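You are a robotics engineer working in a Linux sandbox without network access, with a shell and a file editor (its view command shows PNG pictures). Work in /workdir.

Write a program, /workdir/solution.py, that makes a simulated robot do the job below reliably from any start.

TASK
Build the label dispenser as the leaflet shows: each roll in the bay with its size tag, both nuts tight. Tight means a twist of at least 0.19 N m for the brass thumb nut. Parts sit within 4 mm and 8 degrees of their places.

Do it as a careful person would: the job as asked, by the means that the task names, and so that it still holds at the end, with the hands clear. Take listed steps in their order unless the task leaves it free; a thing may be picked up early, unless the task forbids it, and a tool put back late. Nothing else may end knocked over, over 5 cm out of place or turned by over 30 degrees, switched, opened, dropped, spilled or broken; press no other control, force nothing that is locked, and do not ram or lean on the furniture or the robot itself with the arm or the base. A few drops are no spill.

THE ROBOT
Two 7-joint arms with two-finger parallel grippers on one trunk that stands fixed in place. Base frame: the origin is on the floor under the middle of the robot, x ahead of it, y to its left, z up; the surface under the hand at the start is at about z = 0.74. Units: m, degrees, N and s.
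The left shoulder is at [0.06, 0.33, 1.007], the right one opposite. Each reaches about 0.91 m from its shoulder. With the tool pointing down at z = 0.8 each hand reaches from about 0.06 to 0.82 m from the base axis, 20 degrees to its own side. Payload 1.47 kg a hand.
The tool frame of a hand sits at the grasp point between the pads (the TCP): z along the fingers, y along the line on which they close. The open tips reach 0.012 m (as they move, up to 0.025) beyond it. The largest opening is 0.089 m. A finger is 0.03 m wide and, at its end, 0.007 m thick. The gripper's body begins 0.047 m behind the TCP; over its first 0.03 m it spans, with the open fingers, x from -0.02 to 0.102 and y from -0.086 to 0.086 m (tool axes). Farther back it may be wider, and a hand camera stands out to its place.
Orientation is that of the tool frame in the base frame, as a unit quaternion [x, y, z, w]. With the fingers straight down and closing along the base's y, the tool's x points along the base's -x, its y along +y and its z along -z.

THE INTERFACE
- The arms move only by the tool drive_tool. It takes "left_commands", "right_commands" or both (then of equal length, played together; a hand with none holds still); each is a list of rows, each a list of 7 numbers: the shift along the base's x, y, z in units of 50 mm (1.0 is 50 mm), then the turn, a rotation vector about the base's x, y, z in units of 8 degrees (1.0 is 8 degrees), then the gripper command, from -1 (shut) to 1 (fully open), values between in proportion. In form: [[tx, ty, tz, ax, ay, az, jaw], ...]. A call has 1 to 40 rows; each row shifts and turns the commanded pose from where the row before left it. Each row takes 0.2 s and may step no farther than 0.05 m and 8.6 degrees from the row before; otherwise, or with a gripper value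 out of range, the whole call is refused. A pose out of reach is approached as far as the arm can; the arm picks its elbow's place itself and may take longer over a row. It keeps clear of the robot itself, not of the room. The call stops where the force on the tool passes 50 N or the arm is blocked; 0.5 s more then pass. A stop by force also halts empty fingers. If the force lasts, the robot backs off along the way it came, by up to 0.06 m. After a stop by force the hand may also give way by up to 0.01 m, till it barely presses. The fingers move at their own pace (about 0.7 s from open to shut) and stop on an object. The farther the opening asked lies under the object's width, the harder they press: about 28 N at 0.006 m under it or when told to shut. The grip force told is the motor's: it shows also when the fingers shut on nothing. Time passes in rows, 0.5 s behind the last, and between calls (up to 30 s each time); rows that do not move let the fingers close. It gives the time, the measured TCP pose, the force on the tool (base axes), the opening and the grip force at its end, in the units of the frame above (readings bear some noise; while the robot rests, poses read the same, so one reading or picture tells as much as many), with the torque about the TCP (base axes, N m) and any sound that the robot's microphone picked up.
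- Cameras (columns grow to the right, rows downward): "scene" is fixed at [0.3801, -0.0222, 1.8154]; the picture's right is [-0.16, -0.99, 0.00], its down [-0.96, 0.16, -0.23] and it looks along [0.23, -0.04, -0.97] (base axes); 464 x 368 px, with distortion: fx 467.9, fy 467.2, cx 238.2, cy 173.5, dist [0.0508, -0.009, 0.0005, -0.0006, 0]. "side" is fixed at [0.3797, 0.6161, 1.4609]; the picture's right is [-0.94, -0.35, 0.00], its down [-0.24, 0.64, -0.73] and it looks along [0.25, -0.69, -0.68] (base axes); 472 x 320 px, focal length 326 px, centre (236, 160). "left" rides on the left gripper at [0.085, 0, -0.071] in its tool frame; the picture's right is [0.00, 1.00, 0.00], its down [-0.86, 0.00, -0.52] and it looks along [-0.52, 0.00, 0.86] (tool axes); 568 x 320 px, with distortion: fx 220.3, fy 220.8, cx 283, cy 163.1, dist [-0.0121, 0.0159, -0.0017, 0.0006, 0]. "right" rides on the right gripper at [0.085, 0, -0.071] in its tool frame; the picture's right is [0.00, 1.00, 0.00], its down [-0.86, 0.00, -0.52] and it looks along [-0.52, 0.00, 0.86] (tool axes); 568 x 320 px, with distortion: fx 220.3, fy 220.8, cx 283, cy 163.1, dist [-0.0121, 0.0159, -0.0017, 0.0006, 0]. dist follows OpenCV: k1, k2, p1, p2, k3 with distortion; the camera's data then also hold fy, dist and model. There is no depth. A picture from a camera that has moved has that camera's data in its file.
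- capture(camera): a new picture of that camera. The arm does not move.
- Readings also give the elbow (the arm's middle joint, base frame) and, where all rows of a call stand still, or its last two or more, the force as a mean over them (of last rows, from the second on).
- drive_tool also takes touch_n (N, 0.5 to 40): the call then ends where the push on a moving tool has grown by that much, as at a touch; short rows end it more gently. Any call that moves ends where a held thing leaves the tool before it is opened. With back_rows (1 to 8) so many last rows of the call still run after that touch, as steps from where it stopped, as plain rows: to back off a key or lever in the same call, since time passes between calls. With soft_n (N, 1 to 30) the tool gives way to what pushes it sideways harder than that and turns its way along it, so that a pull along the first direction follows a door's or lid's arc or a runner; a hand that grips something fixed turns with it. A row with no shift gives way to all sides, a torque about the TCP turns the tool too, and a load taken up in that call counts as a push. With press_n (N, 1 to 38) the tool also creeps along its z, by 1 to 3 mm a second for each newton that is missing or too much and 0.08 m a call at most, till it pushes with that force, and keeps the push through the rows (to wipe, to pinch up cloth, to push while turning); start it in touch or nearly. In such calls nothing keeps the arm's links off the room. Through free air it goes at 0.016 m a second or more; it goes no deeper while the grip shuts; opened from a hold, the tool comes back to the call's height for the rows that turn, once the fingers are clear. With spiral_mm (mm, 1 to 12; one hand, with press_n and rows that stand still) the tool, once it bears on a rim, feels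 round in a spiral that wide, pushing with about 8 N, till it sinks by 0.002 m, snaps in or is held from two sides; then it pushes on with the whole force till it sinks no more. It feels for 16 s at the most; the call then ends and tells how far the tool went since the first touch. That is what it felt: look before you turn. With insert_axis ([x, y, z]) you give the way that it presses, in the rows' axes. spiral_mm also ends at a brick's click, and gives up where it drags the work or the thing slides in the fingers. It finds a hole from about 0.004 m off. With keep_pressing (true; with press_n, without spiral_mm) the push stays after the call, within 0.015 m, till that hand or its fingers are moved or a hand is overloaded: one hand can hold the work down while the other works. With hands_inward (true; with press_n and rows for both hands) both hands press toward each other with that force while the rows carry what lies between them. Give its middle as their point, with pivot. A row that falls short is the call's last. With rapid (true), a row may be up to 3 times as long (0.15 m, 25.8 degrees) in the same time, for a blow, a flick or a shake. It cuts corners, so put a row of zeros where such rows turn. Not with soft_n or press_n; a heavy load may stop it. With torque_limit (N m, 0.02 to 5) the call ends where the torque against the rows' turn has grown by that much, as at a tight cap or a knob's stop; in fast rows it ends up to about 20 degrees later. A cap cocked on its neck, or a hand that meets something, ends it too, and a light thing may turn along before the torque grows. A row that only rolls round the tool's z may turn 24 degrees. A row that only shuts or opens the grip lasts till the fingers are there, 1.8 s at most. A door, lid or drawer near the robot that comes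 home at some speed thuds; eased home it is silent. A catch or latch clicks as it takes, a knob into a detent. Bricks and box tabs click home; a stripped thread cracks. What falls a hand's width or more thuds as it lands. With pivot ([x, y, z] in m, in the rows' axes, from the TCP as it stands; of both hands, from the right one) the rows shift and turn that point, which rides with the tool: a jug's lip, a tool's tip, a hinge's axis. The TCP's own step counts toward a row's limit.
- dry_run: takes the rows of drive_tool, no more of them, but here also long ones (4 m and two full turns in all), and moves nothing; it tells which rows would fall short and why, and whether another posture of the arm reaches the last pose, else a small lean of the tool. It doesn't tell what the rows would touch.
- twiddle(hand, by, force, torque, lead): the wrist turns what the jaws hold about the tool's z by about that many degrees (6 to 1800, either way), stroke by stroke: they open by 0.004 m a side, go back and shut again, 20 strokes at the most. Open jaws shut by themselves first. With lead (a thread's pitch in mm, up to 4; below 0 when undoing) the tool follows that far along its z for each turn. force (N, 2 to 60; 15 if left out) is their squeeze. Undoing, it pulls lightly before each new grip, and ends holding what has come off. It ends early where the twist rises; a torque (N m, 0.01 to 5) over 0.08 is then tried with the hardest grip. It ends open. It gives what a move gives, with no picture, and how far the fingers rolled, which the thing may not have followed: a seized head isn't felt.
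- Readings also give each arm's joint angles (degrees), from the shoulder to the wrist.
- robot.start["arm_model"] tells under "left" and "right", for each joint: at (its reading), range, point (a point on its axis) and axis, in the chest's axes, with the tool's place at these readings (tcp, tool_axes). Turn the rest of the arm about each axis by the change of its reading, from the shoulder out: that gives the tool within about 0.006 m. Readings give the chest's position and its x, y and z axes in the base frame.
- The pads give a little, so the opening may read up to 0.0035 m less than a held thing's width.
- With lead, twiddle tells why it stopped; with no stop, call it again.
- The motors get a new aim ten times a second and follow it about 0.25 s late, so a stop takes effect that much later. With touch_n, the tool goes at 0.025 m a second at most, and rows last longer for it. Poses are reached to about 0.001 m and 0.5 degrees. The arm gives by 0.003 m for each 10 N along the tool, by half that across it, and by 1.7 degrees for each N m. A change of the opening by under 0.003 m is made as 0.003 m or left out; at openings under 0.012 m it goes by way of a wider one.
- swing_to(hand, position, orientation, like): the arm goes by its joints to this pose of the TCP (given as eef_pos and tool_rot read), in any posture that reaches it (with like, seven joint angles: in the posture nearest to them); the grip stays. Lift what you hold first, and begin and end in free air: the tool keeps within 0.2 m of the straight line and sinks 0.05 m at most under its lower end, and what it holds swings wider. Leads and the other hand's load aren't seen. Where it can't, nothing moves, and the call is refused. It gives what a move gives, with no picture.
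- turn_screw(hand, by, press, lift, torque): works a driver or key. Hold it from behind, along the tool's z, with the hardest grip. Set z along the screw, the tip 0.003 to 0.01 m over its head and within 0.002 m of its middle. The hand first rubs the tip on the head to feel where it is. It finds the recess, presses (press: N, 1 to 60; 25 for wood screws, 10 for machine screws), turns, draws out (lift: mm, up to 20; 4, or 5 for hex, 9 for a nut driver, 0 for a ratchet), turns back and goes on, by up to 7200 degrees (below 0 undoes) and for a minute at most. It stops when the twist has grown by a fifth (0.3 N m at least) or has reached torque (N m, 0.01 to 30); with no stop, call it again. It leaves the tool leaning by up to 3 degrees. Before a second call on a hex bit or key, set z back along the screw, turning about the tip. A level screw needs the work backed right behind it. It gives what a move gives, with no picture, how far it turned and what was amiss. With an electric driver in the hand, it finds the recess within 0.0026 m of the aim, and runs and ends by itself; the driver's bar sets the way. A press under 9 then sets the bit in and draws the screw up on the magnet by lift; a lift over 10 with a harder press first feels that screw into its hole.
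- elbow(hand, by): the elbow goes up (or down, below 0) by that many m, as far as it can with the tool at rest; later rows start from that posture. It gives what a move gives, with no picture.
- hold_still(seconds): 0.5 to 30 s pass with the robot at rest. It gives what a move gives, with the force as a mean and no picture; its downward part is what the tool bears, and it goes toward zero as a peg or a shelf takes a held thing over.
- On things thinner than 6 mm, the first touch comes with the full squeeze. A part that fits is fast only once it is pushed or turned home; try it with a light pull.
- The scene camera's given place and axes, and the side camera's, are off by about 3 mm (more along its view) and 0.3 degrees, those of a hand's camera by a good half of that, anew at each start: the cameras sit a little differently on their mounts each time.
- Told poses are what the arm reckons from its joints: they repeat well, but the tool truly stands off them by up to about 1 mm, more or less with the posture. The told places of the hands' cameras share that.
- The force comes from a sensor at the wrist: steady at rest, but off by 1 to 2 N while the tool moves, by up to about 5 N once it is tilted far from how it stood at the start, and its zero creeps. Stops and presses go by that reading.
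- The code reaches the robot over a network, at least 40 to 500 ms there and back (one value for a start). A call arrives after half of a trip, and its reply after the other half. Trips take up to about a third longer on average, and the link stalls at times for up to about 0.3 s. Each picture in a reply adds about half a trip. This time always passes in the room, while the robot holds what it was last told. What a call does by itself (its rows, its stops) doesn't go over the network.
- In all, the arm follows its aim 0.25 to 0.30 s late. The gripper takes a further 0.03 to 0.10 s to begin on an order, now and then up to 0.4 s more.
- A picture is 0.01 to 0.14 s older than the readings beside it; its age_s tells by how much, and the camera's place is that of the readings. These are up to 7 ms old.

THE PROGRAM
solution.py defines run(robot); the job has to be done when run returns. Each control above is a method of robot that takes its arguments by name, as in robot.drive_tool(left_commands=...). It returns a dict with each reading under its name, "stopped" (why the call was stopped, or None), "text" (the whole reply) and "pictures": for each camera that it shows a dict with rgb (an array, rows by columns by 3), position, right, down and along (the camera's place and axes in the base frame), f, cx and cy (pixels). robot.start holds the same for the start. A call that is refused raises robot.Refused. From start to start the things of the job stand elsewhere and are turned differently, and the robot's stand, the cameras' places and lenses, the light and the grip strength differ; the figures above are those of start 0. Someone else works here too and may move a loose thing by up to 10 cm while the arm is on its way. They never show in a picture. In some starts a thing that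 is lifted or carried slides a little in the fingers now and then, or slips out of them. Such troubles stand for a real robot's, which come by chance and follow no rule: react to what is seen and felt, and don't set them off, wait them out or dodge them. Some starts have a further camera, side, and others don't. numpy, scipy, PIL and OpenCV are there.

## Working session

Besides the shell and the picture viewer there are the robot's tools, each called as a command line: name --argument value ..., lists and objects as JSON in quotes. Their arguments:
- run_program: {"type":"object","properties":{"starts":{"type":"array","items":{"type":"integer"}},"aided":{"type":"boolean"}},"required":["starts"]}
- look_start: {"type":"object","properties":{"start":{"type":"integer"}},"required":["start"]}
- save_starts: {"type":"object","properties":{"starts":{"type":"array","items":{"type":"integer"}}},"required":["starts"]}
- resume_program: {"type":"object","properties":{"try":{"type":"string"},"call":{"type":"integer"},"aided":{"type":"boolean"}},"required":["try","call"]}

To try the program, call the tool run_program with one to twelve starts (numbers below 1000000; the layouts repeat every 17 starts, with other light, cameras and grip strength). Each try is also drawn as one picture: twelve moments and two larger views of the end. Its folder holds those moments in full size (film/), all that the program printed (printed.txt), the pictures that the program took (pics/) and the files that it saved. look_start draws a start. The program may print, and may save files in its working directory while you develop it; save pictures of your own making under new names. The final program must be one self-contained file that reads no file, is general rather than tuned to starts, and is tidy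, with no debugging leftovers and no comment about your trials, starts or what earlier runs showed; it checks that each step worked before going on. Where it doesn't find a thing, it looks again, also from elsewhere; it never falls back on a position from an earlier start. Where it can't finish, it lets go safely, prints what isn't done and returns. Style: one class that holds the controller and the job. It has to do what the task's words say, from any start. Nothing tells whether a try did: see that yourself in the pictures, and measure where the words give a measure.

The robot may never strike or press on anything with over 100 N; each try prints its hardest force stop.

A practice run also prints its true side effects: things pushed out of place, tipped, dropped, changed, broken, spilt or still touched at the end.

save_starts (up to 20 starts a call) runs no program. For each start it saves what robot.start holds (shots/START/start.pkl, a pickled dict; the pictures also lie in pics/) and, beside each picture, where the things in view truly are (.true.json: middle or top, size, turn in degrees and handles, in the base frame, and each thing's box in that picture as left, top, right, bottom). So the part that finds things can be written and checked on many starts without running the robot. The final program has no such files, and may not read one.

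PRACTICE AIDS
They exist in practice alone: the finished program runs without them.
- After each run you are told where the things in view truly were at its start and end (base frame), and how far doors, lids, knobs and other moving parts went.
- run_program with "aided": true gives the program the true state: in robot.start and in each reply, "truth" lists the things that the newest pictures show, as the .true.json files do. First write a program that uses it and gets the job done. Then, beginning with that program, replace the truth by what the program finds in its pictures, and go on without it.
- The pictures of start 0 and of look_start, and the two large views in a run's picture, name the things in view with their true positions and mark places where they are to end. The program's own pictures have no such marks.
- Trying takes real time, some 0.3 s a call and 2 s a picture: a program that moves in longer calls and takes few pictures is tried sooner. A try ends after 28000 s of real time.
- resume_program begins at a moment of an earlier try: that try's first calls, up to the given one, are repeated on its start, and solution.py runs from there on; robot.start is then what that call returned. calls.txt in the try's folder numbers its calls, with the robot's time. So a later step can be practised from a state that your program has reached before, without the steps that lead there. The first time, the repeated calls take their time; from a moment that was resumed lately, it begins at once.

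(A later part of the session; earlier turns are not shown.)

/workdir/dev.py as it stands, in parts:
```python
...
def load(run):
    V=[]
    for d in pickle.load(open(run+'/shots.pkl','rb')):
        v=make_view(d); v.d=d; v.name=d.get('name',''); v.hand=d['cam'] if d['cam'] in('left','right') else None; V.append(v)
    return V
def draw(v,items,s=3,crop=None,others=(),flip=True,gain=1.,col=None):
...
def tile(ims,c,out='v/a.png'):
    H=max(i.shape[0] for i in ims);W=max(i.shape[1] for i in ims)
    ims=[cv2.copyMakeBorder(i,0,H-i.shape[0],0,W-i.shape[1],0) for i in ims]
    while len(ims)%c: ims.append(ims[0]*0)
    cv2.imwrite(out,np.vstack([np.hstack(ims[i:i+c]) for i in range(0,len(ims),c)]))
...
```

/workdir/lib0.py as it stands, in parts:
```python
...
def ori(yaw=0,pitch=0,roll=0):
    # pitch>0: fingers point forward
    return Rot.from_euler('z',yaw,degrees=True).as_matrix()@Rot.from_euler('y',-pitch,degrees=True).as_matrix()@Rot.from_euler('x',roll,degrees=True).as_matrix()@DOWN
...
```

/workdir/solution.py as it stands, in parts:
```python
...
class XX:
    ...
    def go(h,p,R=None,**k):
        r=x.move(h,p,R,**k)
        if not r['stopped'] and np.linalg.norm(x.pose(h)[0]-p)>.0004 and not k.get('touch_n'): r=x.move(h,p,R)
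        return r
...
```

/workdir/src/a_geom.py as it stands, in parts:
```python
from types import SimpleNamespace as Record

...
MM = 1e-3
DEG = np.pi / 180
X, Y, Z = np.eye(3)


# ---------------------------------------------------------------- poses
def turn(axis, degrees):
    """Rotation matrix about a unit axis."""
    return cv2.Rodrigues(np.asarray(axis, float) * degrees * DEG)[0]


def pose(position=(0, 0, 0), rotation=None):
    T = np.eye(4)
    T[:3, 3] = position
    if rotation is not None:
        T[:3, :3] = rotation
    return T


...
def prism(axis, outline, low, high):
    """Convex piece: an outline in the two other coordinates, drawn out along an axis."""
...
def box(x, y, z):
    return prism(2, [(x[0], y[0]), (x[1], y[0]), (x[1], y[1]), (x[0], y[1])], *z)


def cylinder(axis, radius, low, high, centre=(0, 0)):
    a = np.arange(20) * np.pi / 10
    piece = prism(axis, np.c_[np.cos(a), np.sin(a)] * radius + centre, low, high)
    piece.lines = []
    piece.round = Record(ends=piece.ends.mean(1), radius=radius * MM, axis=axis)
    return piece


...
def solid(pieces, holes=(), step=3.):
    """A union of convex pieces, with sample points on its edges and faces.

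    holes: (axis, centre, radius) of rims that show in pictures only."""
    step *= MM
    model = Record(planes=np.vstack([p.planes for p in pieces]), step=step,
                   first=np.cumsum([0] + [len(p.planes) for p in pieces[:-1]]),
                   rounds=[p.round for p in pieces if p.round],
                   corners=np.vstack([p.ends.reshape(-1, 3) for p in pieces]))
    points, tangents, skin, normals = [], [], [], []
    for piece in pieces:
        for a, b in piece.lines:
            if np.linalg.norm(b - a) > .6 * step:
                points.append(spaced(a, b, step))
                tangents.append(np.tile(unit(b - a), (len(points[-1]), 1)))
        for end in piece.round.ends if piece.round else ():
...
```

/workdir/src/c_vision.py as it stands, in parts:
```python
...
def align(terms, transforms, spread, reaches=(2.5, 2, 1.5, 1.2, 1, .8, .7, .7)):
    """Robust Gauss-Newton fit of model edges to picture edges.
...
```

run_program --starts '[30,39,44,47,56,61,64,73]' --aided true

```text
start 30: the program ran to its end; ended at 313 s after 219 calls; force stops 0; side effects: none; picture: runs/011_start30/film.png
truly, at the start (base frame, m): dispenser base middle [0.5, 0.0, 0.762], turned -90.0 degrees; notched cheek middle [0.385, -0.2, 0.775], turned -90.0 degrees; notched cheek middle [0.385, -0.245, 0.775], turned -90.0 degrees; roll divider middle [0.535, -0.2, 0.775], turned -90.0 degrees; roll divider middle [0.535, -0.245, 0.775], turned -90.0 degrees; roll divider middle [0.535, -0.29, 0.775], turned -90.0 degrees; bed roller middle [0.46, -0.345, 0.764], turned 0.0 degrees; bed roller middle [0.46, -0.395, 0.764], turned 0.0 degrees; small size roll middle [0.47, 0.35, 0.78], turned -90.0 degrees; small size tag middle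 [0.385, 0.263, 0.764], turned -90.0 degrees; medium size roll middle [0.575, 0.24, 0.786], turned -90.0 degrees; medium size tag middle [0.385, 0.391, 0.764], turned -90.0 degrees; large size roll middle [0.47, 0.24, 0.784], turned -90.0 degrees; large size tag middle [0.385, 0.199, 0.764], turned -90.0 degrees; extra large size roll middle [0.575, 0.35, 0.782], turned -90.0 degrees; extra large size tag middle [0.385, 0.327, 0.764], turned -90.0 degrees
truly, at the end (base frame, m): dispenser base middle [0.5, 0.0, 0.762], turned -90.0 degrees; notched cheek middle [0.533, 0.134, 0.775], turned -90.0 degrees; notched cheek middle [0.533, -0.134, 0.775], turned -90.0 degrees; roll divider middle [0.534, 0.067, 0.775], turned -90.0 degrees; roll divider middle [0.534, 0.0, 0.775], turned -90.0 degrees; roll divider middle [0.533, -0.067, 0.775], turned -90.0 degrees; bed roller middle [0.558, 0.0, 0.77], turned 90.0 degrees; bed roller middle [0.508, 0.0, 0.77], turned 90.0 degrees; small size roll middle [0.533, 0.1, 0.801], turned -90.0 degrees; small size tag middle [0.414, 0.101, 0.764], turned -90.0 degrees; medium size roll middle [0.533, 0.034, 0.808], turned -90.0 degrees; large size roll middle [0.533, -0.034, 0.806], turned -90.0 degrees; large size tag middle [0.385, 0.199, 0.764], turned -90.0 degrees; extra large size roll middle [0.533, -0.1, 0.803], turned -90.0 degrees; extra large size tag middle [0.385, 0.327, 0.764], turned -90.0 degrees; peel bar middle [0.31, 0.0, 0.757], turned -90.0 degrees
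13 roller carry [ 1.2 -1.1  0.1] 90.0 0 w 0.0156
18 roller carry [ 0.8 -0.6  1.2] 90.0 0 w 0.0156
33 divider carry [ 0.7 -1.4 -0.4] -90.0 0 w 0.004
58 large size roll carry [ 0.9  1.6 -0.4] -90.0 0 w 0.0716

start 39: the program ran to its end; ended at 292 s after 220 calls; force stops 0; side effects: none; picture: runs/011_start39/film.png
truly, at the start (base frame, m): dispenser base middle [0.5, 0.0, 0.762], turned -90.0 degrees; notched cheek middle [0.385, -0.2, 0.775], turned -90.0 degrees; notched cheek middle [0.385, -0.245, 0.775], turned -90.0 degrees; roll divider middle [0.535, -0.2, 0.775], turned -90.0 degrees; roll divider middle [0.535, -0.245, 0.775], turned -90.0 degrees; roll divider middle [0.535, -0.29, 0.775], turned -90.0 degrees; bed roller middle [0.46, -0.345, 0.764], turned 0.0 degrees; bed roller middle [0.46, -0.395, 0.764], turned 0.0 degrees; small size roll middle [0.47, 0.35, 0.78], turned -90.0 degrees; small size tag middle [0.385, 0.263, 0.764], turned -90.0 degrees; medium size roll middle [0.575, 0.24, 0.786], turned -90.0 degrees; medium size tag middle [0.385, 0.391, 0.764], turned -90.0 degrees; large size roll middle [0.47, 0.24, 0.784], turned -90.0 degrees; large size tag middle [0.385, 0.199, 0.764], turned -90.0 degrees; extra large size roll middle [0.575, 0.35, 0.782], turned -90.0 degrees; extra large size tag middle [0.385, 0.327, 0.764], turned -90.0 degrees
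truly, at the end (base frame, m): dispenser base middle [0.5, 0.0, 0.762], turned -90.0 degrees; notched cheek middle [0.533, 0.134, 0.775], turned -90.0 degrees; notched cheek middle [0.533, -0.134, 0.775], turned -90.0 degrees; roll divider middle [0.533, 0.067, 0.775], turned -90.0 degrees; roll divider middle [0.533, 0.0, 0.775], turned -90.0 degrees; roll divider middle [0.533, -0.067, 0.775], turned -90.0 degrees; bed roller middle [0.557, 0.001, 0.77], turned 90.0 degrees; bed roller middle [0.508, 0.0, 0.77], turned 90.0 degrees; small size roll middle [0.533, 0.101, 0.801], turned -90.0 degrees; small size tag middle [0.414, 0.101, 0.764], turned -90.0 degrees; medium size roll middle [0.533, 0.033, 0.808], turned -90.0 degrees; medium size tag middle [0.414, 0.033, 0.764], turned -90.0 degrees; large size roll middle [0.533, -0.034, 0.806], turned -90.0 degrees; large size tag middle [0.385, 0.199, 0.764], turned -90.0 degrees; extra large size roll middle [0.533, -0.101, 0.803], turned -90.0 degrees; extra large size tag middle [0.385, 0.327, 0.764], turned -90.0 degrees

start 44: the program ran to its end; ended at 285 s after 222 calls; force stops 0; side effects: none; picture: runs/011_start44/film.png
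truly, at the start (base frame, m): dispenser base middle [0.5, 0.0, 0.762], turned -90.0 degrees; notched cheek middle [0.385, -0.2, 0.775], turned -90.0 degrees; notched cheek middle [0.385, -0.245, 0.775], turned -90.0 degrees; roll divider middle [0.535, -0.2, 0.775], turned -90.0 degrees; roll divider middle [0.535, -0.245, 0.775], turned -90.0 degrees; roll divider middle [0.535, -0.29, 0.775], turned -90.0 degrees; bed roller middle [0.46, -0.345, 0.764], turned 0.0 degrees; bed roller middle [0.46, -0.395, 0.764], turned 0.0 degrees; small size roll middle [0.47, 0.35, 0.78], turned -90.0 degrees; small size tag middle [0.385, 0.263, 0.764], turned -90.0 degrees; medium size roll middle [0.575, 0.24, 0.786], turned -90.0 degrees; medium size tag middle [0.385, 0.391, 0.764], turned -90.0 degrees; large size roll middle [0.47, 0.24, 0.784], turned -90.0 degrees; large size tag middle [0.385, 0.199, 0.764], turned -90.0 degrees; extra large size roll middle [0.575, 0.35, 0.782], turned -90.0 degrees; extra large size tag middle [0.385, 0.327, 0.764], turned -90.0 degrees
truly, at the end (base frame, m): dispenser base middle [0.5, 0.0, 0.762], turned -90.0 degrees; notched cheek middle [0.533, 0.134, 0.775], turned -90.0 degrees; notched cheek middle [0.533, -0.134, 0.775], turned -90.0 degrees; roll divider middle [0.533, 0.067, 0.775], turned -90.0 degrees; roll divider middle [0.534, 0.0, 0.775], turned -90.0 degrees; roll divider middle [0.533, -0.067, 0.775], turned -90.0 degrees; bed roller middle [0.558, 0.0, 0.77], turned 90.0 degrees; bed roller middle [0.508, 0.0, 0.77], turned 90.0 degrees; small size roll middle [0.533, 0.101, 0.801], turned -90.0 degrees; small size tag middle [0.414, 0.101, 0.764], turned -90.0 degrees; medium size roll middle [0.533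, 0.034, 0.808], turned -90.0 degrees; medium size tag middle [0.414, 0.034, 0.764], turned -90.0 degrees; large size roll middle [0.533, -0.034, 0.806], turned -90.0 degrees; large size tag middle [0.385, 0.199, 0.764], turned -90.0 degrees; extra large size roll middle [0.533, -0.1, 0.803], turned -90.0 degrees; extra large size tag middle [0.385, 0.327, 0.764], turned -90.0 degrees

start 47: the program ran to its end; ended at 318 s after 222 calls; force stops 0; side effects: none; picture: runs/011_start47/film.png
truly, at the start (base frame, m): dispenser base middle [0.5, 0.0, 0.762], turned -90.0 degrees; notched cheek middle [0.385, -0.2, 0.775], turned -90.0 degrees; notched cheek middle [0.385, -0.245, 0.775], turned -90.0 degrees; roll divider middle [0.535, -0.2, 0.775], turned -90.0 degrees; roll divider middle [0.535, -0.245, 0.775], turned -90.0 degrees; roll divider middle [0.535, -0.29, 0.775], turned -90.0 degrees; bed roller middle [0.46, -0.345, 0.764], turned 0.0 degrees; bed roller middle [0.46, -0.395, 0.764], turned 0.0 degrees; small size roll middle [0.47, 0.35, 0.78], turned -90.0 degrees; small size tag middle [0.385, 0.263, 0.764], turned -90.0 degrees; medium size roll middle [0.575, 0.24, 0.786], turned -90.0 degrees; medium size tag middle [0.385, 0.391, 0.764], turned -90.0 degrees; large size roll middle [0.47, 0.24, 0.784], turned -90.0 degrees; large size tag middle [0.385, 0.199, 0.764], turned -90.0 degrees; extra large size roll middle [0.575, 0.35, 0.782], turned -90.0 degrees; extra large size tag middle [0.385, 0.327, 0.764], turned -90.0 degrees
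truly, at the end (base frame, m): dispenser base middle [0.5, 0.0, 0.762], turned -90.0 degrees; notched cheek middle [0.533, 0.134, 0.775], turned -90.0 degrees; notched cheek middle [0.533, -0.134, 0.775], turned -90.0 degrees; roll divider middle [0.534, 0.067, 0.775], turned -90.0 degrees; roll divider middle [0.533, 0.0, 0.775], turned -90.0 degrees; roll divider middle [0.533, -0.067, 0.775], turned -90.0 degrees; bed roller middle [0.558, -0.001, 0.77], turned 90.0 degrees; bed roller middle [0.508, 0.0, 0.77], turned 90.0 degrees; small size roll middle [0.533, 0.101, 0.801], turned -90.0 degrees; small size tag middle [0.414, 0.1, 0.764], turned -90.0 degrees; medium size roll middle [0.533, 0.034, 0.808], turned -90.0 degrees; medium size tag middle [0.414, 0.033, 0.764], turned -90.0 degrees; large size roll middle [0.533, -0.033, 0.806], turned -90.0 degrees; large size tag middle [0.385, 0.199, 0.764], turned -90.0 degrees; extra large size roll middle [0.533, -0.1, 0.803], turned -90.0 degrees; extra large size tag middle [0.385, 0.327, 0.764], turned -90.0 degrees

start 56: the program ran to its end; ended at 271 s after 216 calls; force stops 0; side effects: none; picture: runs/011_start56/film.png
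truly, at the start (base frame, m): dispenser base middle [0.5, 0.0, 0.762], turned -90.0 degrees; notched cheek middle [0.385, -0.2, 0.775], turned -90.0 degrees; notched cheek middle [0.385, -0.245, 0.775], turned -90.0 degrees; roll divider middle [0.535, -0.2, 0.775], turned -90.0 degrees; roll divider middle [0.535, -0.245, 0.775], turned -90.0 degrees; roll divider middle [0.535, -0.29, 0.775], turned -90.0 degrees; bed roller middle [0.46, -0.345, 0.764], turned 0.0 degrees; bed roller middle [0.46, -0.395, 0.764], turned 0.0 degrees; small size roll middle [0.47, 0.35, 0.78], turned -90.0 degrees; small size tag middle [0.385, 0.263, 0.764], turned -90.0 degrees; medium size roll middle [0.575, 0.24, 0.786], turned -90.0 degrees; medium size tag middle [0.385, 0.391, 0.764], turned -90.0 degrees; large size roll middle [0.47, 0.24, 0.784], turned -90.0 degrees; large size tag middle [0.385, 0.199, 0.764], turned -90.0 degrees; extra large size roll middle [0.575, 0.35, 0.782], turned -90.0 degrees; extra large size tag middle [0.385, 0.327, 0.764], turned -90.0 degrees
truly, at the end (base frame, m): dispenser base middle [0.5, 0.0, 0.762], turned -90.0 degrees; notched cheek middle [0.534, 0.134, 0.775], turned -90.0 degrees; notched cheek middle [0.533, -0.134, 0.775], turned -90.0 degrees; roll divider middle [0.533, 0.067, 0.775], turned -90.0 degrees; roll divider middle [0.533, 0.0, 0.775], turned -90.0 degrees; roll divider middle [0.533, -0.067, 0.775], turned -90.0 degrees; bed roller middle [0.558, 0.0, 0.77], turned 90.0 degrees; bed roller middle [0.509, 0.0, 0.77], turned 90.0 degrees; small size roll middle [0.534, 0.1, 0.801], turned -90.0 degrees; small size tag middle [0.414, 0.1, 0.764], turned -90.0 degrees; medium size roll middle [0.533,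 0.033, 0.808], turned -90.0 degrees; medium size tag middle [0.414, 0.034, 0.764], turned -90.0 degrees; large size roll middle [0.47, 0.229, 0.784], turned -91.0 degrees; large size tag middle [0.385, 0.199, 0.764], turned -90.0 degrees; extra large size roll middle [0.533, -0.101, 0.804], turned -90.0 degrees; extra large size tag middle [0.385, 0.327, 0.764], turned -90.0 degrees
19 roller over [ 0.7 -1.4 -0.7] 90.0 0 w 0.0157
57 large size roll lift [  0.4 -11.  -99.7] -91.0 0 w 0.0488
large size roll lift stopped in row 6 (left hand): the held thing left the tool; the commanded pose is now the measured one
58 large size roll carry [ -62.6  262.5 -122.6] -91.0 0 w 0.0
large size roll LOST
large size roll [0.47, 0.229, 0.784] -91.0 0
extra large size roll [0.575, 0.35, 0.782] -90.0 0

start 61: the program ran to its end; ended at 294 s after 219 calls; force stops 0; side effects: none; picture: runs/011_start61/film.png
truly, at the start (base frame, m): dispenser base middle [0.5, 0.0, 0.762], turned -90.0 degrees; notched cheek middle [0.385, -0.2, 0.775], turned -90.0 degrees; notched cheek middle [0.385, -0.245, 0.775], turned -90.0 degrees; roll divider middle [0.535, -0.2, 0.775], turned -90.0 degrees; roll divider middle [0.535, -0.245, 0.775], turned -90.0 degrees; roll divider middle [0.535, -0.29, 0.775], turned -90.0 degrees; bed roller middle [0.46, -0.345, 0.764], turned 0.0 degrees; bed roller middle [0.46, -0.395, 0.764], turned 0.0 degrees; small size roll middle [0.47, 0.35, 0.78], turned -90.0 degrees; small size tag middle [0.385, 0.263, 0.764], turned -90.0 degrees; medium size roll middle [0.575, 0.24, 0.786], turned -90.0 degrees; medium size tag middle [0.385, 0.391, 0.764], turned -90.0 degrees; large size roll middle [0.47, 0.24, 0.784],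 turned -90.0 degrees; large size tag middle [0.385, 0.199, 0.764], turned -90.0 degrees; extra large size roll middle [0.575, 0.35, 0.782], turned -90.0 degrees; extra large size tag middle [0.385, 0.327, 0.764], turned -90.0 degrees
truly, at the end (base frame, m): dispenser base middle [0.5, 0.0, 0.762], turned -90.0 degrees; notched cheek middle [0.533, 0.134, 0.775], turned -90.0 degrees; notched cheek middle [0.533, -0.134, 0.775], turned -90.0 degrees; roll divider middle [0.533, 0.067, 0.775], turned -90.0 degrees; roll divider middle [0.533, 0.0, 0.775], turned -90.0 degrees; roll divider middle [0.533, -0.067, 0.775], turned -90.0 degrees; bed roller middle [0.558, 0.0, 0.77], turned 90.0 degrees; bed roller middle [0.508, 0.001, 0.77], turned 90.0 degrees; small size roll middle [0.533, 0.1, 0.801], turned -90.0 degrees; medium size roll middle [0.533, 0.034, 0.808], turned -90.0 degrees; large size roll middle [0.533, -0.033, 0.806], turned -90.0 degrees; extra large size roll middle [0.533, -0.101, 0.803], turned -90.0 degrees; peel bar middle [0.31, 0.0, 0.757], turned -90.0 degrees; brake bar middle [0.36, 0.0, 0.757], turned -90.0 degrees; brass thumb nut middle [0.271, 0.197, 0.752], turned -80.0 degrees; dispenser leaflet middle [0.743, 0.013, 0.873], turned -91.0 degrees

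start 64: the program ran to its end; ended at 274 s after 222 calls; force stops 0; side effects: none; picture: runs/011_start64/film.png
truly, at the start (base frame, m): dispenser base middle [0.5, 0.0, 0.762], turned -90.0 degrees; notched cheek middle [0.385, -0.2, 0.775], turned -90.0 degrees; notched cheek middle [0.385, -0.245, 0.775], turned -90.0 degrees; roll divider middle [0.535, -0.2, 0.775], turned -90.0 degrees; roll divider middle [0.535, -0.245, 0.775], turned -90.0 degrees; roll divider middle [0.535, -0.29, 0.775], turned -90.0 degrees; bed roller middle [0.46, -0.345, 0.764], turned 0.0 degrees; bed roller middle [0.46, -0.395, 0.764], turned 0.0 degrees; small size roll middle [0.47, 0.35, 0.78], turned -90.0 degrees; small size tag middle [0.385, 0.263, 0.764], turned -90.0 degrees; medium size roll middle [0.575, 0.24, 0.786], turned -90.0 degrees; medium size tag middle [0.385, 0.391, 0.764], turned -90.0 degrees; large size roll middle [0.47, 0.24, 0.784], turned -90.0 degrees; large size tag middle [0.385, 0.199, 0.764], turned -90.0 degrees; extra large size roll middle [0.575, 0.35, 0.782], turned -90.0 degrees; extra large size tag middle [0.385, 0.327, 0.764], turned -90.0 degrees
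truly, at the end (base frame, m): dispenser base middle [0.5, 0.0, 0.762], turned -90.0 degrees; notched cheek middle [0.533, 0.134, 0.775], turned -90.0 degrees; notched cheek middle [0.533, -0.134, 0.775], turned -90.0 degrees; roll divider middle [0.533, 0.067, 0.775], turned -90.0 degrees; roll divider middle [0.533, 0.0, 0.775], turned -90.0 degrees; roll divider middle [0.534, -0.067, 0.775], turned -90.0 degrees; bed roller middle [0.558, 0.0, 0.77], turned 90.0 degrees; bed roller middle [0.508, -0.001, 0.77], turned 90.0 degrees; small size roll middle [0.533, 0.101, 0.801], turned -90.0 degrees; small size tag middle [0.414, 0.101, 0.764], turned -90.0 degrees; medium size roll middle [0.533, 0.034, 0.808], turned -90.0 degrees; medium size tag middle [0.414, 0.034, 0.764], turned -90.0 degrees; large size roll middle [0.533, -0.033, 0.806], turned -90.0 degrees; large size tag middle [0.385, 0.199, 0.764], turned -90.0 degrees; extra large size roll middle [0.533, -0.101, 0.803], turned -90.0 degrees; extra large size tag middle [0.385, 0.327, 0.764], turned -90.0 degrees
23 divider carry [-0.3  1.2  0.9] -90.0 0 w 0.0038
58 large size roll carry [ 1.   1.  -0.7] -90.0 1 w 0.0717

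start 73: the program ran to its end; ended at 280 s after 220 calls; force stops 0; side effects: none; picture: runs/011_start73/film.png
truly, at the start (base frame, m): dispenser base middle [0.5, 0.0, 0.762], turned -90.0 degrees; notched cheek middle [0.385, -0.2, 0.775], turned -90.0 degrees; notched cheek middle [0.385, -0.245, 0.775], turned -90.0 degrees; roll divider middle [0.535, -0.2, 0.775], turned -90.0 degrees; roll divider middle [0.535, -0.245, 0.775], turned -90.0 degrees; roll divider middle [0.535, -0.29, 0.775], turned -90.0 degrees; bed roller middle [0.46, -0.345, 0.764], turned 0.0 degrees; bed roller middle [0.46, -0.395, 0.764], turned 0.0 degrees; small size roll middle [0.47, 0.35, 0.78], turned -90.0 degrees; small size tag middle [0.385, 0.263, 0.764], turned -90.0 degrees; medium size roll middle [0.575, 0.24, 0.786], turned -90.0 degrees; medium size tag middle [0.385, 0.391, 0.764], turned -90.0 degrees; large size roll middle [0.47, 0.24, 0.784], turned -90.0 degrees; large size tag middle [0.385, 0.199, 0.764], turned -90.0 degrees; extra large size roll middle [0.575, 0.35, 0.782], turned -90.0 degrees; extra large size tag middle [0.385, 0.327, 0.764], turned -90.0 degrees
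truly, at the end (base frame, m): dispenser base middle [0.5, 0.0, 0.762], turned -90.0 degrees; notched cheek middle [0.534, 0.134, 0.775], turned -90.0 degrees; notched cheek middle [0.534, -0.134, 0.775], turned -90.0 degrees; roll divider middle [0.534, 0.067, 0.775], turned -90.0 degrees; roll divider middle [0.533, 0.0, 0.775], turned -90.0 degrees; roll divider middle [0.533, -0.067, 0.775], turned -90.0 degrees; bed roller middle [0.558, -0.001, 0.77], turned 90.0 degrees; bed roller middle [0.509, 0.0, 0.77], turned 90.0 degrees; small size roll middle [0.534, 0.101, 0.801], turned -90.0 degrees; small size tag middle [0.414, 0.101, 0.764], turned -90.0 degrees; medium size roll middle [0.534, 0.034, 0.808], turned -90.0 degrees; medium size tag middle [0.414, 0.034, 0.764], turned -90.0 degrees; large size roll middle [0.534, -0.033, 0.806], turned -90.0 degrees; large size tag middle [0.385, 0.199, 0.764], turned -90.0 degrees; extra large size roll middle [0.533, -0.1, 0.803], turned -90.0 degrees; extra large size tag middle [0.385, 0.327, 0.764], turned -90.0 degrees
13 roller carry [-1.7  0.2 -0.5] 90.0 0 w 0.0156
19 roller over [0.4 0.2 0.2] 90.0 2 w 0.0156
```

```bash
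cd /workdir
cat > src/d_parts.py <<'E'


# ---------------------------------------------------------------- the kit (sizes in mm)

def both(low, high):
    """A span and its mirror image."""
    return (low, high), (-high, -low)


def mirrored(outline):
    return outline, [(-a, b) for a, b in outline]


def base_model():
    pieces = [box((-94.6, 94.6), (-154.6, 154.6), (0, 8))]
    for y in (-134, -67, 0, 67, 134):
        pieces += [box(np.add(x, 33), np.add(w, y), (8, 21)) for x in both(39, 55) for w in both(3.5, 6.3)]
        pieces += [box(np.add(x, 33), (y - 6.3, y + 6.3), (8, 21)) for x in both(57.1, 59.6)]
    for y in (-100.5, -33.5, 33.5, 100.5):
        pieces += [box(np.add(x, -85), (y - 15.6, y + 15.6), (8, 14.5)) for x in both(3, 5.1)]
        pieces += [box((-90.1, -79.9), np.add(w, y), (8, 14.5)) for w in both(16.7, 18.6)]
    for y in (-140, 140):
        pieces += [cylinder(2, 8, 8, 20, (-57, y)), cylinder(2, 3, 20, 44.5, (-57, y))]
    return solid(pieces, step=4)


def grips(anchors, closing, width, depths, offsets=(0,)):
    """Tool poses in a part's frame that shut along an axis on anchor points, from all sides.

    The anchor lies so deep behind the fingertips and so far off the pads' middle; the
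    first of each choice is the best."""
    found = []
    across = np.roll(closing, 1)
    for (i, anchor), (j, deep), (k, offset), sign, a in product(
            enumerate(anchors), enumerate(depths), enumerate(offsets), (1, -1), range(0, 360, 15)):
        z = turn(closing, a) @ across
        R = np.c_[np.cross(sign * closing, z), sign * closing, z]
        position = (np.array(anchor) - R @ [offset, 0, fingertip(width) - deep]) * MM
        found.append(Record(pose=pose(position, R), width=width, cost=.4 * bool(i) + .3 * j + .06 * abs(offset)))
    return found


def make_kind(name, model, colour, symmetries, rests, holds, entry, drop=0., paint=None):
    """rests: turns in which the part can lie, the way it is built in first. entry: how far it goes
    down between its neighbours into its seat. drop: how far above the seat it is let go."""
    colours = np.full(len(model.skin), COLOURS.index(colour))
    if paint:
        colours = paint(model.skin / MM, model.normals, colours)
    return Record(name=name, model=model, colour=colour, colours=colours, rests=rests, grips=holds,
                  symmetries=np.array([pose(rotation=R) for R in symmetries]), round=len(symmetries) > 8,
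                  entry=entry * MM, drop=drop * MM)


def make_kit():
    """The parts in the leaflet's order, each with its seat in the frame of the base."""
    same, crosswise, level = np.eye(3), turn(Z, 90), turn(X, 90)
    half = [same, turn(Z, 180)]
    spin = [turn(Z, a) for a in range(0, 360, 15)]
    flat = [same, level, level.T]
    tooth = [(28.7, -9.4), (55, -9.4), (55, 24), (52, 27), (31.4, 27), (28.7, 20.3)]
    middle = [(-19.3, -9.4), (19.3, -9.4), (19.3, 20.3), (16.6, 27), (-16.6, 27), (-19.3, 20.3)]
    bar = [(-55, 7.5), (55, 7.5), (55, 24), (52, 27), (-52, 27), (-55, 24)]
    cheek = make_kind(
        'cheek', solid([box((-55, 55), (-2, 2), (-27, -9.4))] +
                       [prism(1, outline, -2, 2) for outline in (middle, *mirrored(tooth))]),
        'black', half, flat, grips([(0, 0, 10)], Y, 4, (12, 6)), entry=13)
    divider = make_kind(
        'divider', solid([prism(1, bar, -2, 2)] + [box(x, (-2, 2), (-27, 7.5)) for x in both(36.2, 55)]),
        'orange', half, flat, grips([(0, 0, 17)], Y, 4, (10, 6)), entry=30)
    roller = make_kind(
        'roller', solid([cylinder(2, 8, -129.7, 129.7), cylinder(2, 3.8, -143, 143)]), 'silver',
        [a @ b for a in (same, turn(X, 180)) for b in spin], [level],
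        grips([(0, 0, 0), (0, 0, 25), (0, 0, -25)], Y, 16, (7,)), entry=36)
    strip = solid([box((-152, 152), (-9, 9), (-2, 2))], [(2, (x, 0, z), 3.7) for x in (-140, 140) for z in (-2, 2)])
    peel, brake = (make_kind(name, strip, colour, [a @ b for a in half for b in (same, turn(X, 180))], [same],
                             grips([(0, 0, 0)], Y, 18, depths), entry=entry, drop=drop)
                   for name, colour, depths, entry, drop in (('silver strip', 'silver', (7, 4, 1), 25, 0),
                                                             ('red strip', 'red', (4.5, 1), 21, 4)))
    nut = make_kind(
        'nut', solid([cylinder(2, 12.3, -3.15, 8.25), cylinder(2, 8.9, -8.25, -3.15)],
                     [(2, (0, 0, z), 3) for z in (-8.25, 8.25)], step=1.5), 'brass',
        spin, [same, level, turn(X, 180)], grips([(0, 0, 2.5)], Y, 26, (4.5,), (0, 6, -6, 10.5, -10.5)),
        entry=17, drop=8)
    seats = [(cheek, (33, y, 35), same) for y in (134, -134)]
    seats += [(roller, (x, 0, 30), level) for x in (57, 9)]
    seats += [(divider, (33, y, 35), same) for y in (67, 0, -67)]
    seats += [(peel, (-57, 0, 22), crosswise), (brake, (-57, 0, 26), crosswise)]
    seats += [(nut, (-57, y, 36.25), same) for y in (140, -140)]
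    sizes = (('S', 'yellow', 32, 100.5), ('M', 'blue', 38, 33.5), ('L', 'red', 36, -33.5), ('XL', 'green', 34, -100.5))
    for size, colour, _, y in sizes:
        tag = make_kind(size + ' tag', solid([box((-14.9, 14.9), (-1.5, 1.5), (-16, 15.8))], step=2), colour,
                        half, flat, grips([(0, 0, 8)], Y, 3, (8, 4)), entry=7)
        seats.append((tag, (-85, y, 24), crosswise))
    for size, colour, r, y in sizes:
        def paint(points, normals, colours, r=r):
            ring = np.abs(np.hypot(*points[:, :2].T) - (r + 11) / 2) < (r - 23) / 2
            printed = np.where(points[:, 2] < 10, COLOURS.index('print'), -1)
            return np.where(np.abs(normals[:, 2]) < .5, printed, np.where(ring, colours, -1))
        height = 30 + np.sqrt((r + 8) ** 2 - 24 ** 2)
        roll = make_kind(size + ' roll', solid([cylinder(2, r, -29, 29)], [(2, (0, 0, z), 12.5) for z in (-29, 29)]),
                         colour, spin, [level, same, turn(X, 180)], grips([(0, 0, 0)], Y, 2 * r, (9,)),
                         entry=62 - height + r, paint=paint)
        seats.append((roll, (33, y, height), level))
    return [Record(kind=kind, seat=pose(np.array(at) * MM, R)) for kind, at, R in seats]


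# ---------------------------------------------------------------- the hand (sizes in mm, tool frame)

def fingertip(opening):
    """How far the fingertips reach beyond the grasp point."""
    return np.sqrt(55 ** 2 - (opening / 2 - 9) ** 2) - 29.9


def finger_outline(half_width, tip, chamfer, length):
    side = [(half_width, tip - length), (half_width, tip - chamfer), (half_width - chamfer, tip)]
    return side + [(-x, z) for x, z in side[::-1]]


@cache
def hand_model(opening):
    """The gripper's solid, the part of it that its own camera sees, and points on fingers and body."""
    h, tip = opening / 2, fingertip(opening)
    fingers = [prism(1, finger_outline(16, tip, 2, 20), *y) for y in both(h, h + 6.5)]
    fingers += [box((-16, 16), y, (tip - 44, tip - 18.5)) for y in both(h, h + 12)]
    link = [(h + 4, tip - 40), (h + 18, tip - 40), (h + 42, tip - 60), (h + 42, -80), (min(h + 4, 12), -80),
            (min(h + 4, 12), -58)]
    palm = [prism(0, outline, -20, 20) for outline in mirrored(link)]
    palm += [box((-20, 20), (-50, 50), (-80, -47)), box((-38, 38), (-60, 60), (-150, -77))]
    rest = [box((64, 104), (-24, 24), (-100, -49)), box((20, 90), (-20, 20), (-150, -85)), cylinder(2, 48, -290, -150)]
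    fine, coarse = solid(fingers, step=3.5), solid(palm + rest, step=11)
    return Record(whole=solid(fingers + palm + rest, step=30), seen=solid(fingers + palm, step=30),
                  fingers=np.vstack([fine.points, fine.skin]), body=np.vstack([coarse.points, coarse.skin]))


def fingertip_model(opening):
    """The fingers' ends as they show in the hand's own picture."""
    h, tip = opening / 2, fingertip(opening) - 1.75
    return solid([prism(1, finger_outline(14.6, tip - .3, 1.8, 36), *y) for y in both(h, h + 1.5)] +
                 [prism(1, finger_outline(16.05, tip, 2, 36), *y) for y in both(h + 1.5, h + 6.5)], step=1.5)
E
python - <<'E'
import re
s=open('/workdir/src/a_geom.py').read()
s=s.replace("from types import SimpleNamespace as Record","from functools import cache\nfrom itertools import product\nfrom types import SimpleNamespace as Record")
s=s.replace("X, Y, Z = np.eye(3)\n","X, Y, Z = np.eye(3)\nCOLOURS = ['black', 'silver', 'print', 'wood', 'brass', 'orange', 'red', 'yellow', 'green', 'blue', 'slate']\n")
s=s.replace("rounds=[p.round for p in pieces if p.round],","rounds=[p.round for p in pieces if p.round], pieces=pieces,")
open('/workdir/src/a_geom.py','w').write(s)
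E
cat > t11.py <<'E'
from dev import *
import time
t=time.time(); kit=make_kit(); b=base_model(); print(time.time()-t, len(b.points),len(b.skin))
for p in kit: print(p.kind.name,len(p.kind.model.points),len(p.kind.model.skin),len(p.kind.grips),end='; ')
t=time.time(); h=hand_model(89); print(time.time()-t,len(h.fingers),len(h.body))
V=load('runs/005_start0')
ims=[]
for i in range(20,26):
    v=V[i]; o='left' if v.hand=='right' else 'right'
    print(v.name,v.hand,[k for k in v.d['st']][:6])
E
OMP_NUM_THREADS=1 python t11.py; tail -12 runs/005_start0/solution.py; tail -12 runs/005_start0/printed.txt | cut -c1-200
```

```text
0.25025248527526855 2032 4412
cheek 322 633 96; cheek 322 633 96; roller 64 1304 144; roller 64 1304 144; divider 278 409 96; divider 278 409 96; divider 278 409 96; silver strip 496 672 144; red strip 496 672 96; nut 226 420 240; nut 226 420 240; S tag 132 262 96; M tag 132 262 96; L tag 132 262 96; XL tag 132 262 96; S roll 238 752 48; M roll 262 1164 48; L roll 254 1132 48; XL roll 246 824 48; 0.02693653106689453 540 789
grip left ['stopped', 'text', 'taken']
grip left ['stopped', 'text', 'taken']
grip0.05 left ['stopped', 'text', 'taken']
grip0.026 left ['stopped', 'text', 'taken']
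grip0 left ['stopped', 'text', 'taken']
gripside left ['stopped', 'text', 'taken']
    x.move(h,[.5,-.05,.95],ori(-90),w=.089)
    x.move('left',[.45,.25,.95],ori(0))
    x.move('left',[.5,.22,.93],ori(180))
    x.view('left',[.5,-.05,.98],.3,yaw=200,pitch=20,name='grip')
    print(x.r.dry_run(left_commands=[[0,0,0,0,0,8,1]])['text'])
    x.move('left',[.45,.25,.95],ori(270))
    x.view('left',[.5,-.05,.98],.24,yaw=270,pitch=35,name='grip')
    for w in (.05,.026,0):
        x.move(h,w=w,hold=5); x.snap('left','grip%g'%w)
    x.move(h,[.5,-.05,.95],ori(0),w=.03); x.snap('left','gripside')
    x.snap('scene');x.snap('side')
    x.save()
right t 54.7 err [0. 0. 0.] [0. 0. 0.] F [-0.3, 0.2, 0.0] T [-0.03, -0.04, -0.01] w 0.0 22.6 q [46.5, 11.0, -15.2, 106.8, 3.6, 62.6, -150.2] []
right t 58.3 err [ 0.8 -0.2 -0.1] [0.1 0.1 0.2] F [-0.3, 0.1, 0.0] T [-0.02, -0.05, -0.01] w 0.0888 0.0 q [50.7, 11.4, -19.9, 106.5, 4.5, 62.8, -60.9] []
left t 60.4 err [0.1 0.  0.1] [0.1 0.  0. ] F [-0.3, -0.2, 0.5] T [0.03, -0.05, -0.01] w 0.0888 0.1 q [54.6, -16.5, -40.2, 132.8, -12.2, 60.6, -158.3] []
left t 65.8 err [ 0.8  0.6 -0.6] [-0.  -0.2  0.1] F [-0.2, 0.1, 0.1] T [-0.02, -0.04, -0.01] w 0.0888 0.1 q [39.0, -0.8, -24.9, 124.3, -0.5, 56.2, 14.4] []
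left t 68.1 err [-34.1  62.9 -56.9] [ 1.2 -5.7 -5.4] F [0.0, -0.3, -0.2] T [0.04, 0.01, -0.01] w 0.0888 0.0 q [26.5, 51.6, -17.2, 21.2, 23.7, 119.1, 38.4] []
every row is in reach
left t 71.7 err [-1.   0.5  0.8] [-0.1 -0.1 -0.1] F [-0.1, 0.0, 0.2] T [0.0, -0.04, 0.0] w 0.0888 0.0 q [45.5, -15.3, -31.9, 133.2, -9.2, 60.0, 109.0] []
left t 73.8 err [ 0.8 -0.1  0.3] [-0.1  0.2  0.2] F [-0.3, -0.4, 0.2] T [0.06, -0.03, 0.01] w 0.0888 0.0 q [56.3, -4.0, -36.3, 112.0, 34.6, 62.8, 96.2] []
right t 76.4 err [-0.1  0.1  0. ] [0. 0. 0.] F [-0.4, 0.3, 0.1] T [-0.05, -0.05, 0.0] w 0.05 0.2 q [50.7, 11.4, -19.8, 106.6, 4.4, 62.8, -61.0] []
right t 78.7 err [0. 0. 0.] [0. 0. 0.] F [-0.3, 0.2, 0.1] T [-0.03, -0.04, 0.0] w 0.026 0.0 q [50.7, 11.4, -19.8, 106.6, 4.4, 62.8, -61.0] []
right t 81.1 err [0. 0. 0.] [0. 0. 0.] F [-0.3, 0.2, 0.0] T [-0.02, -0.04, 0.0] w 0.0 22.5 q [50.7, 11.4, -19.8, 106.6, 4.4, 62.8, -61.0] []
right t 84.6 err [ 0.2 -0.7 -0.8] [-0.1 -0.1  0. ] F [0.0, 0.5, 0.0] T [-0.07, 0.01, 0.0] w 0.03 0.1 q [41.4, 10.8, -9.7, 106.9, 1.8, 62.5, -148.9] []
```

```bash
cd /workdir && cat > t11.py <<'E'
from dev import *
from lib0 import ori
V=load('runs/005_start0')
ims=[]
for i,w,yaw in((21,89,-90),(23,26,-90),(24,0,-90),(25,30,0)):
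    h=hand_model(w); m=solid(h.whole.pieces,step=3)
    ims.append(draw(V[i],[(m,pose([.5,-.05,.95],ori(yaw)))],2,(np.array([.5,-.05,1.01]),360,260),gain=1.6))
tile(ims,2)
E
OMP_NUM_THREADS=1 python t11.py
```

```text
(no output)
```

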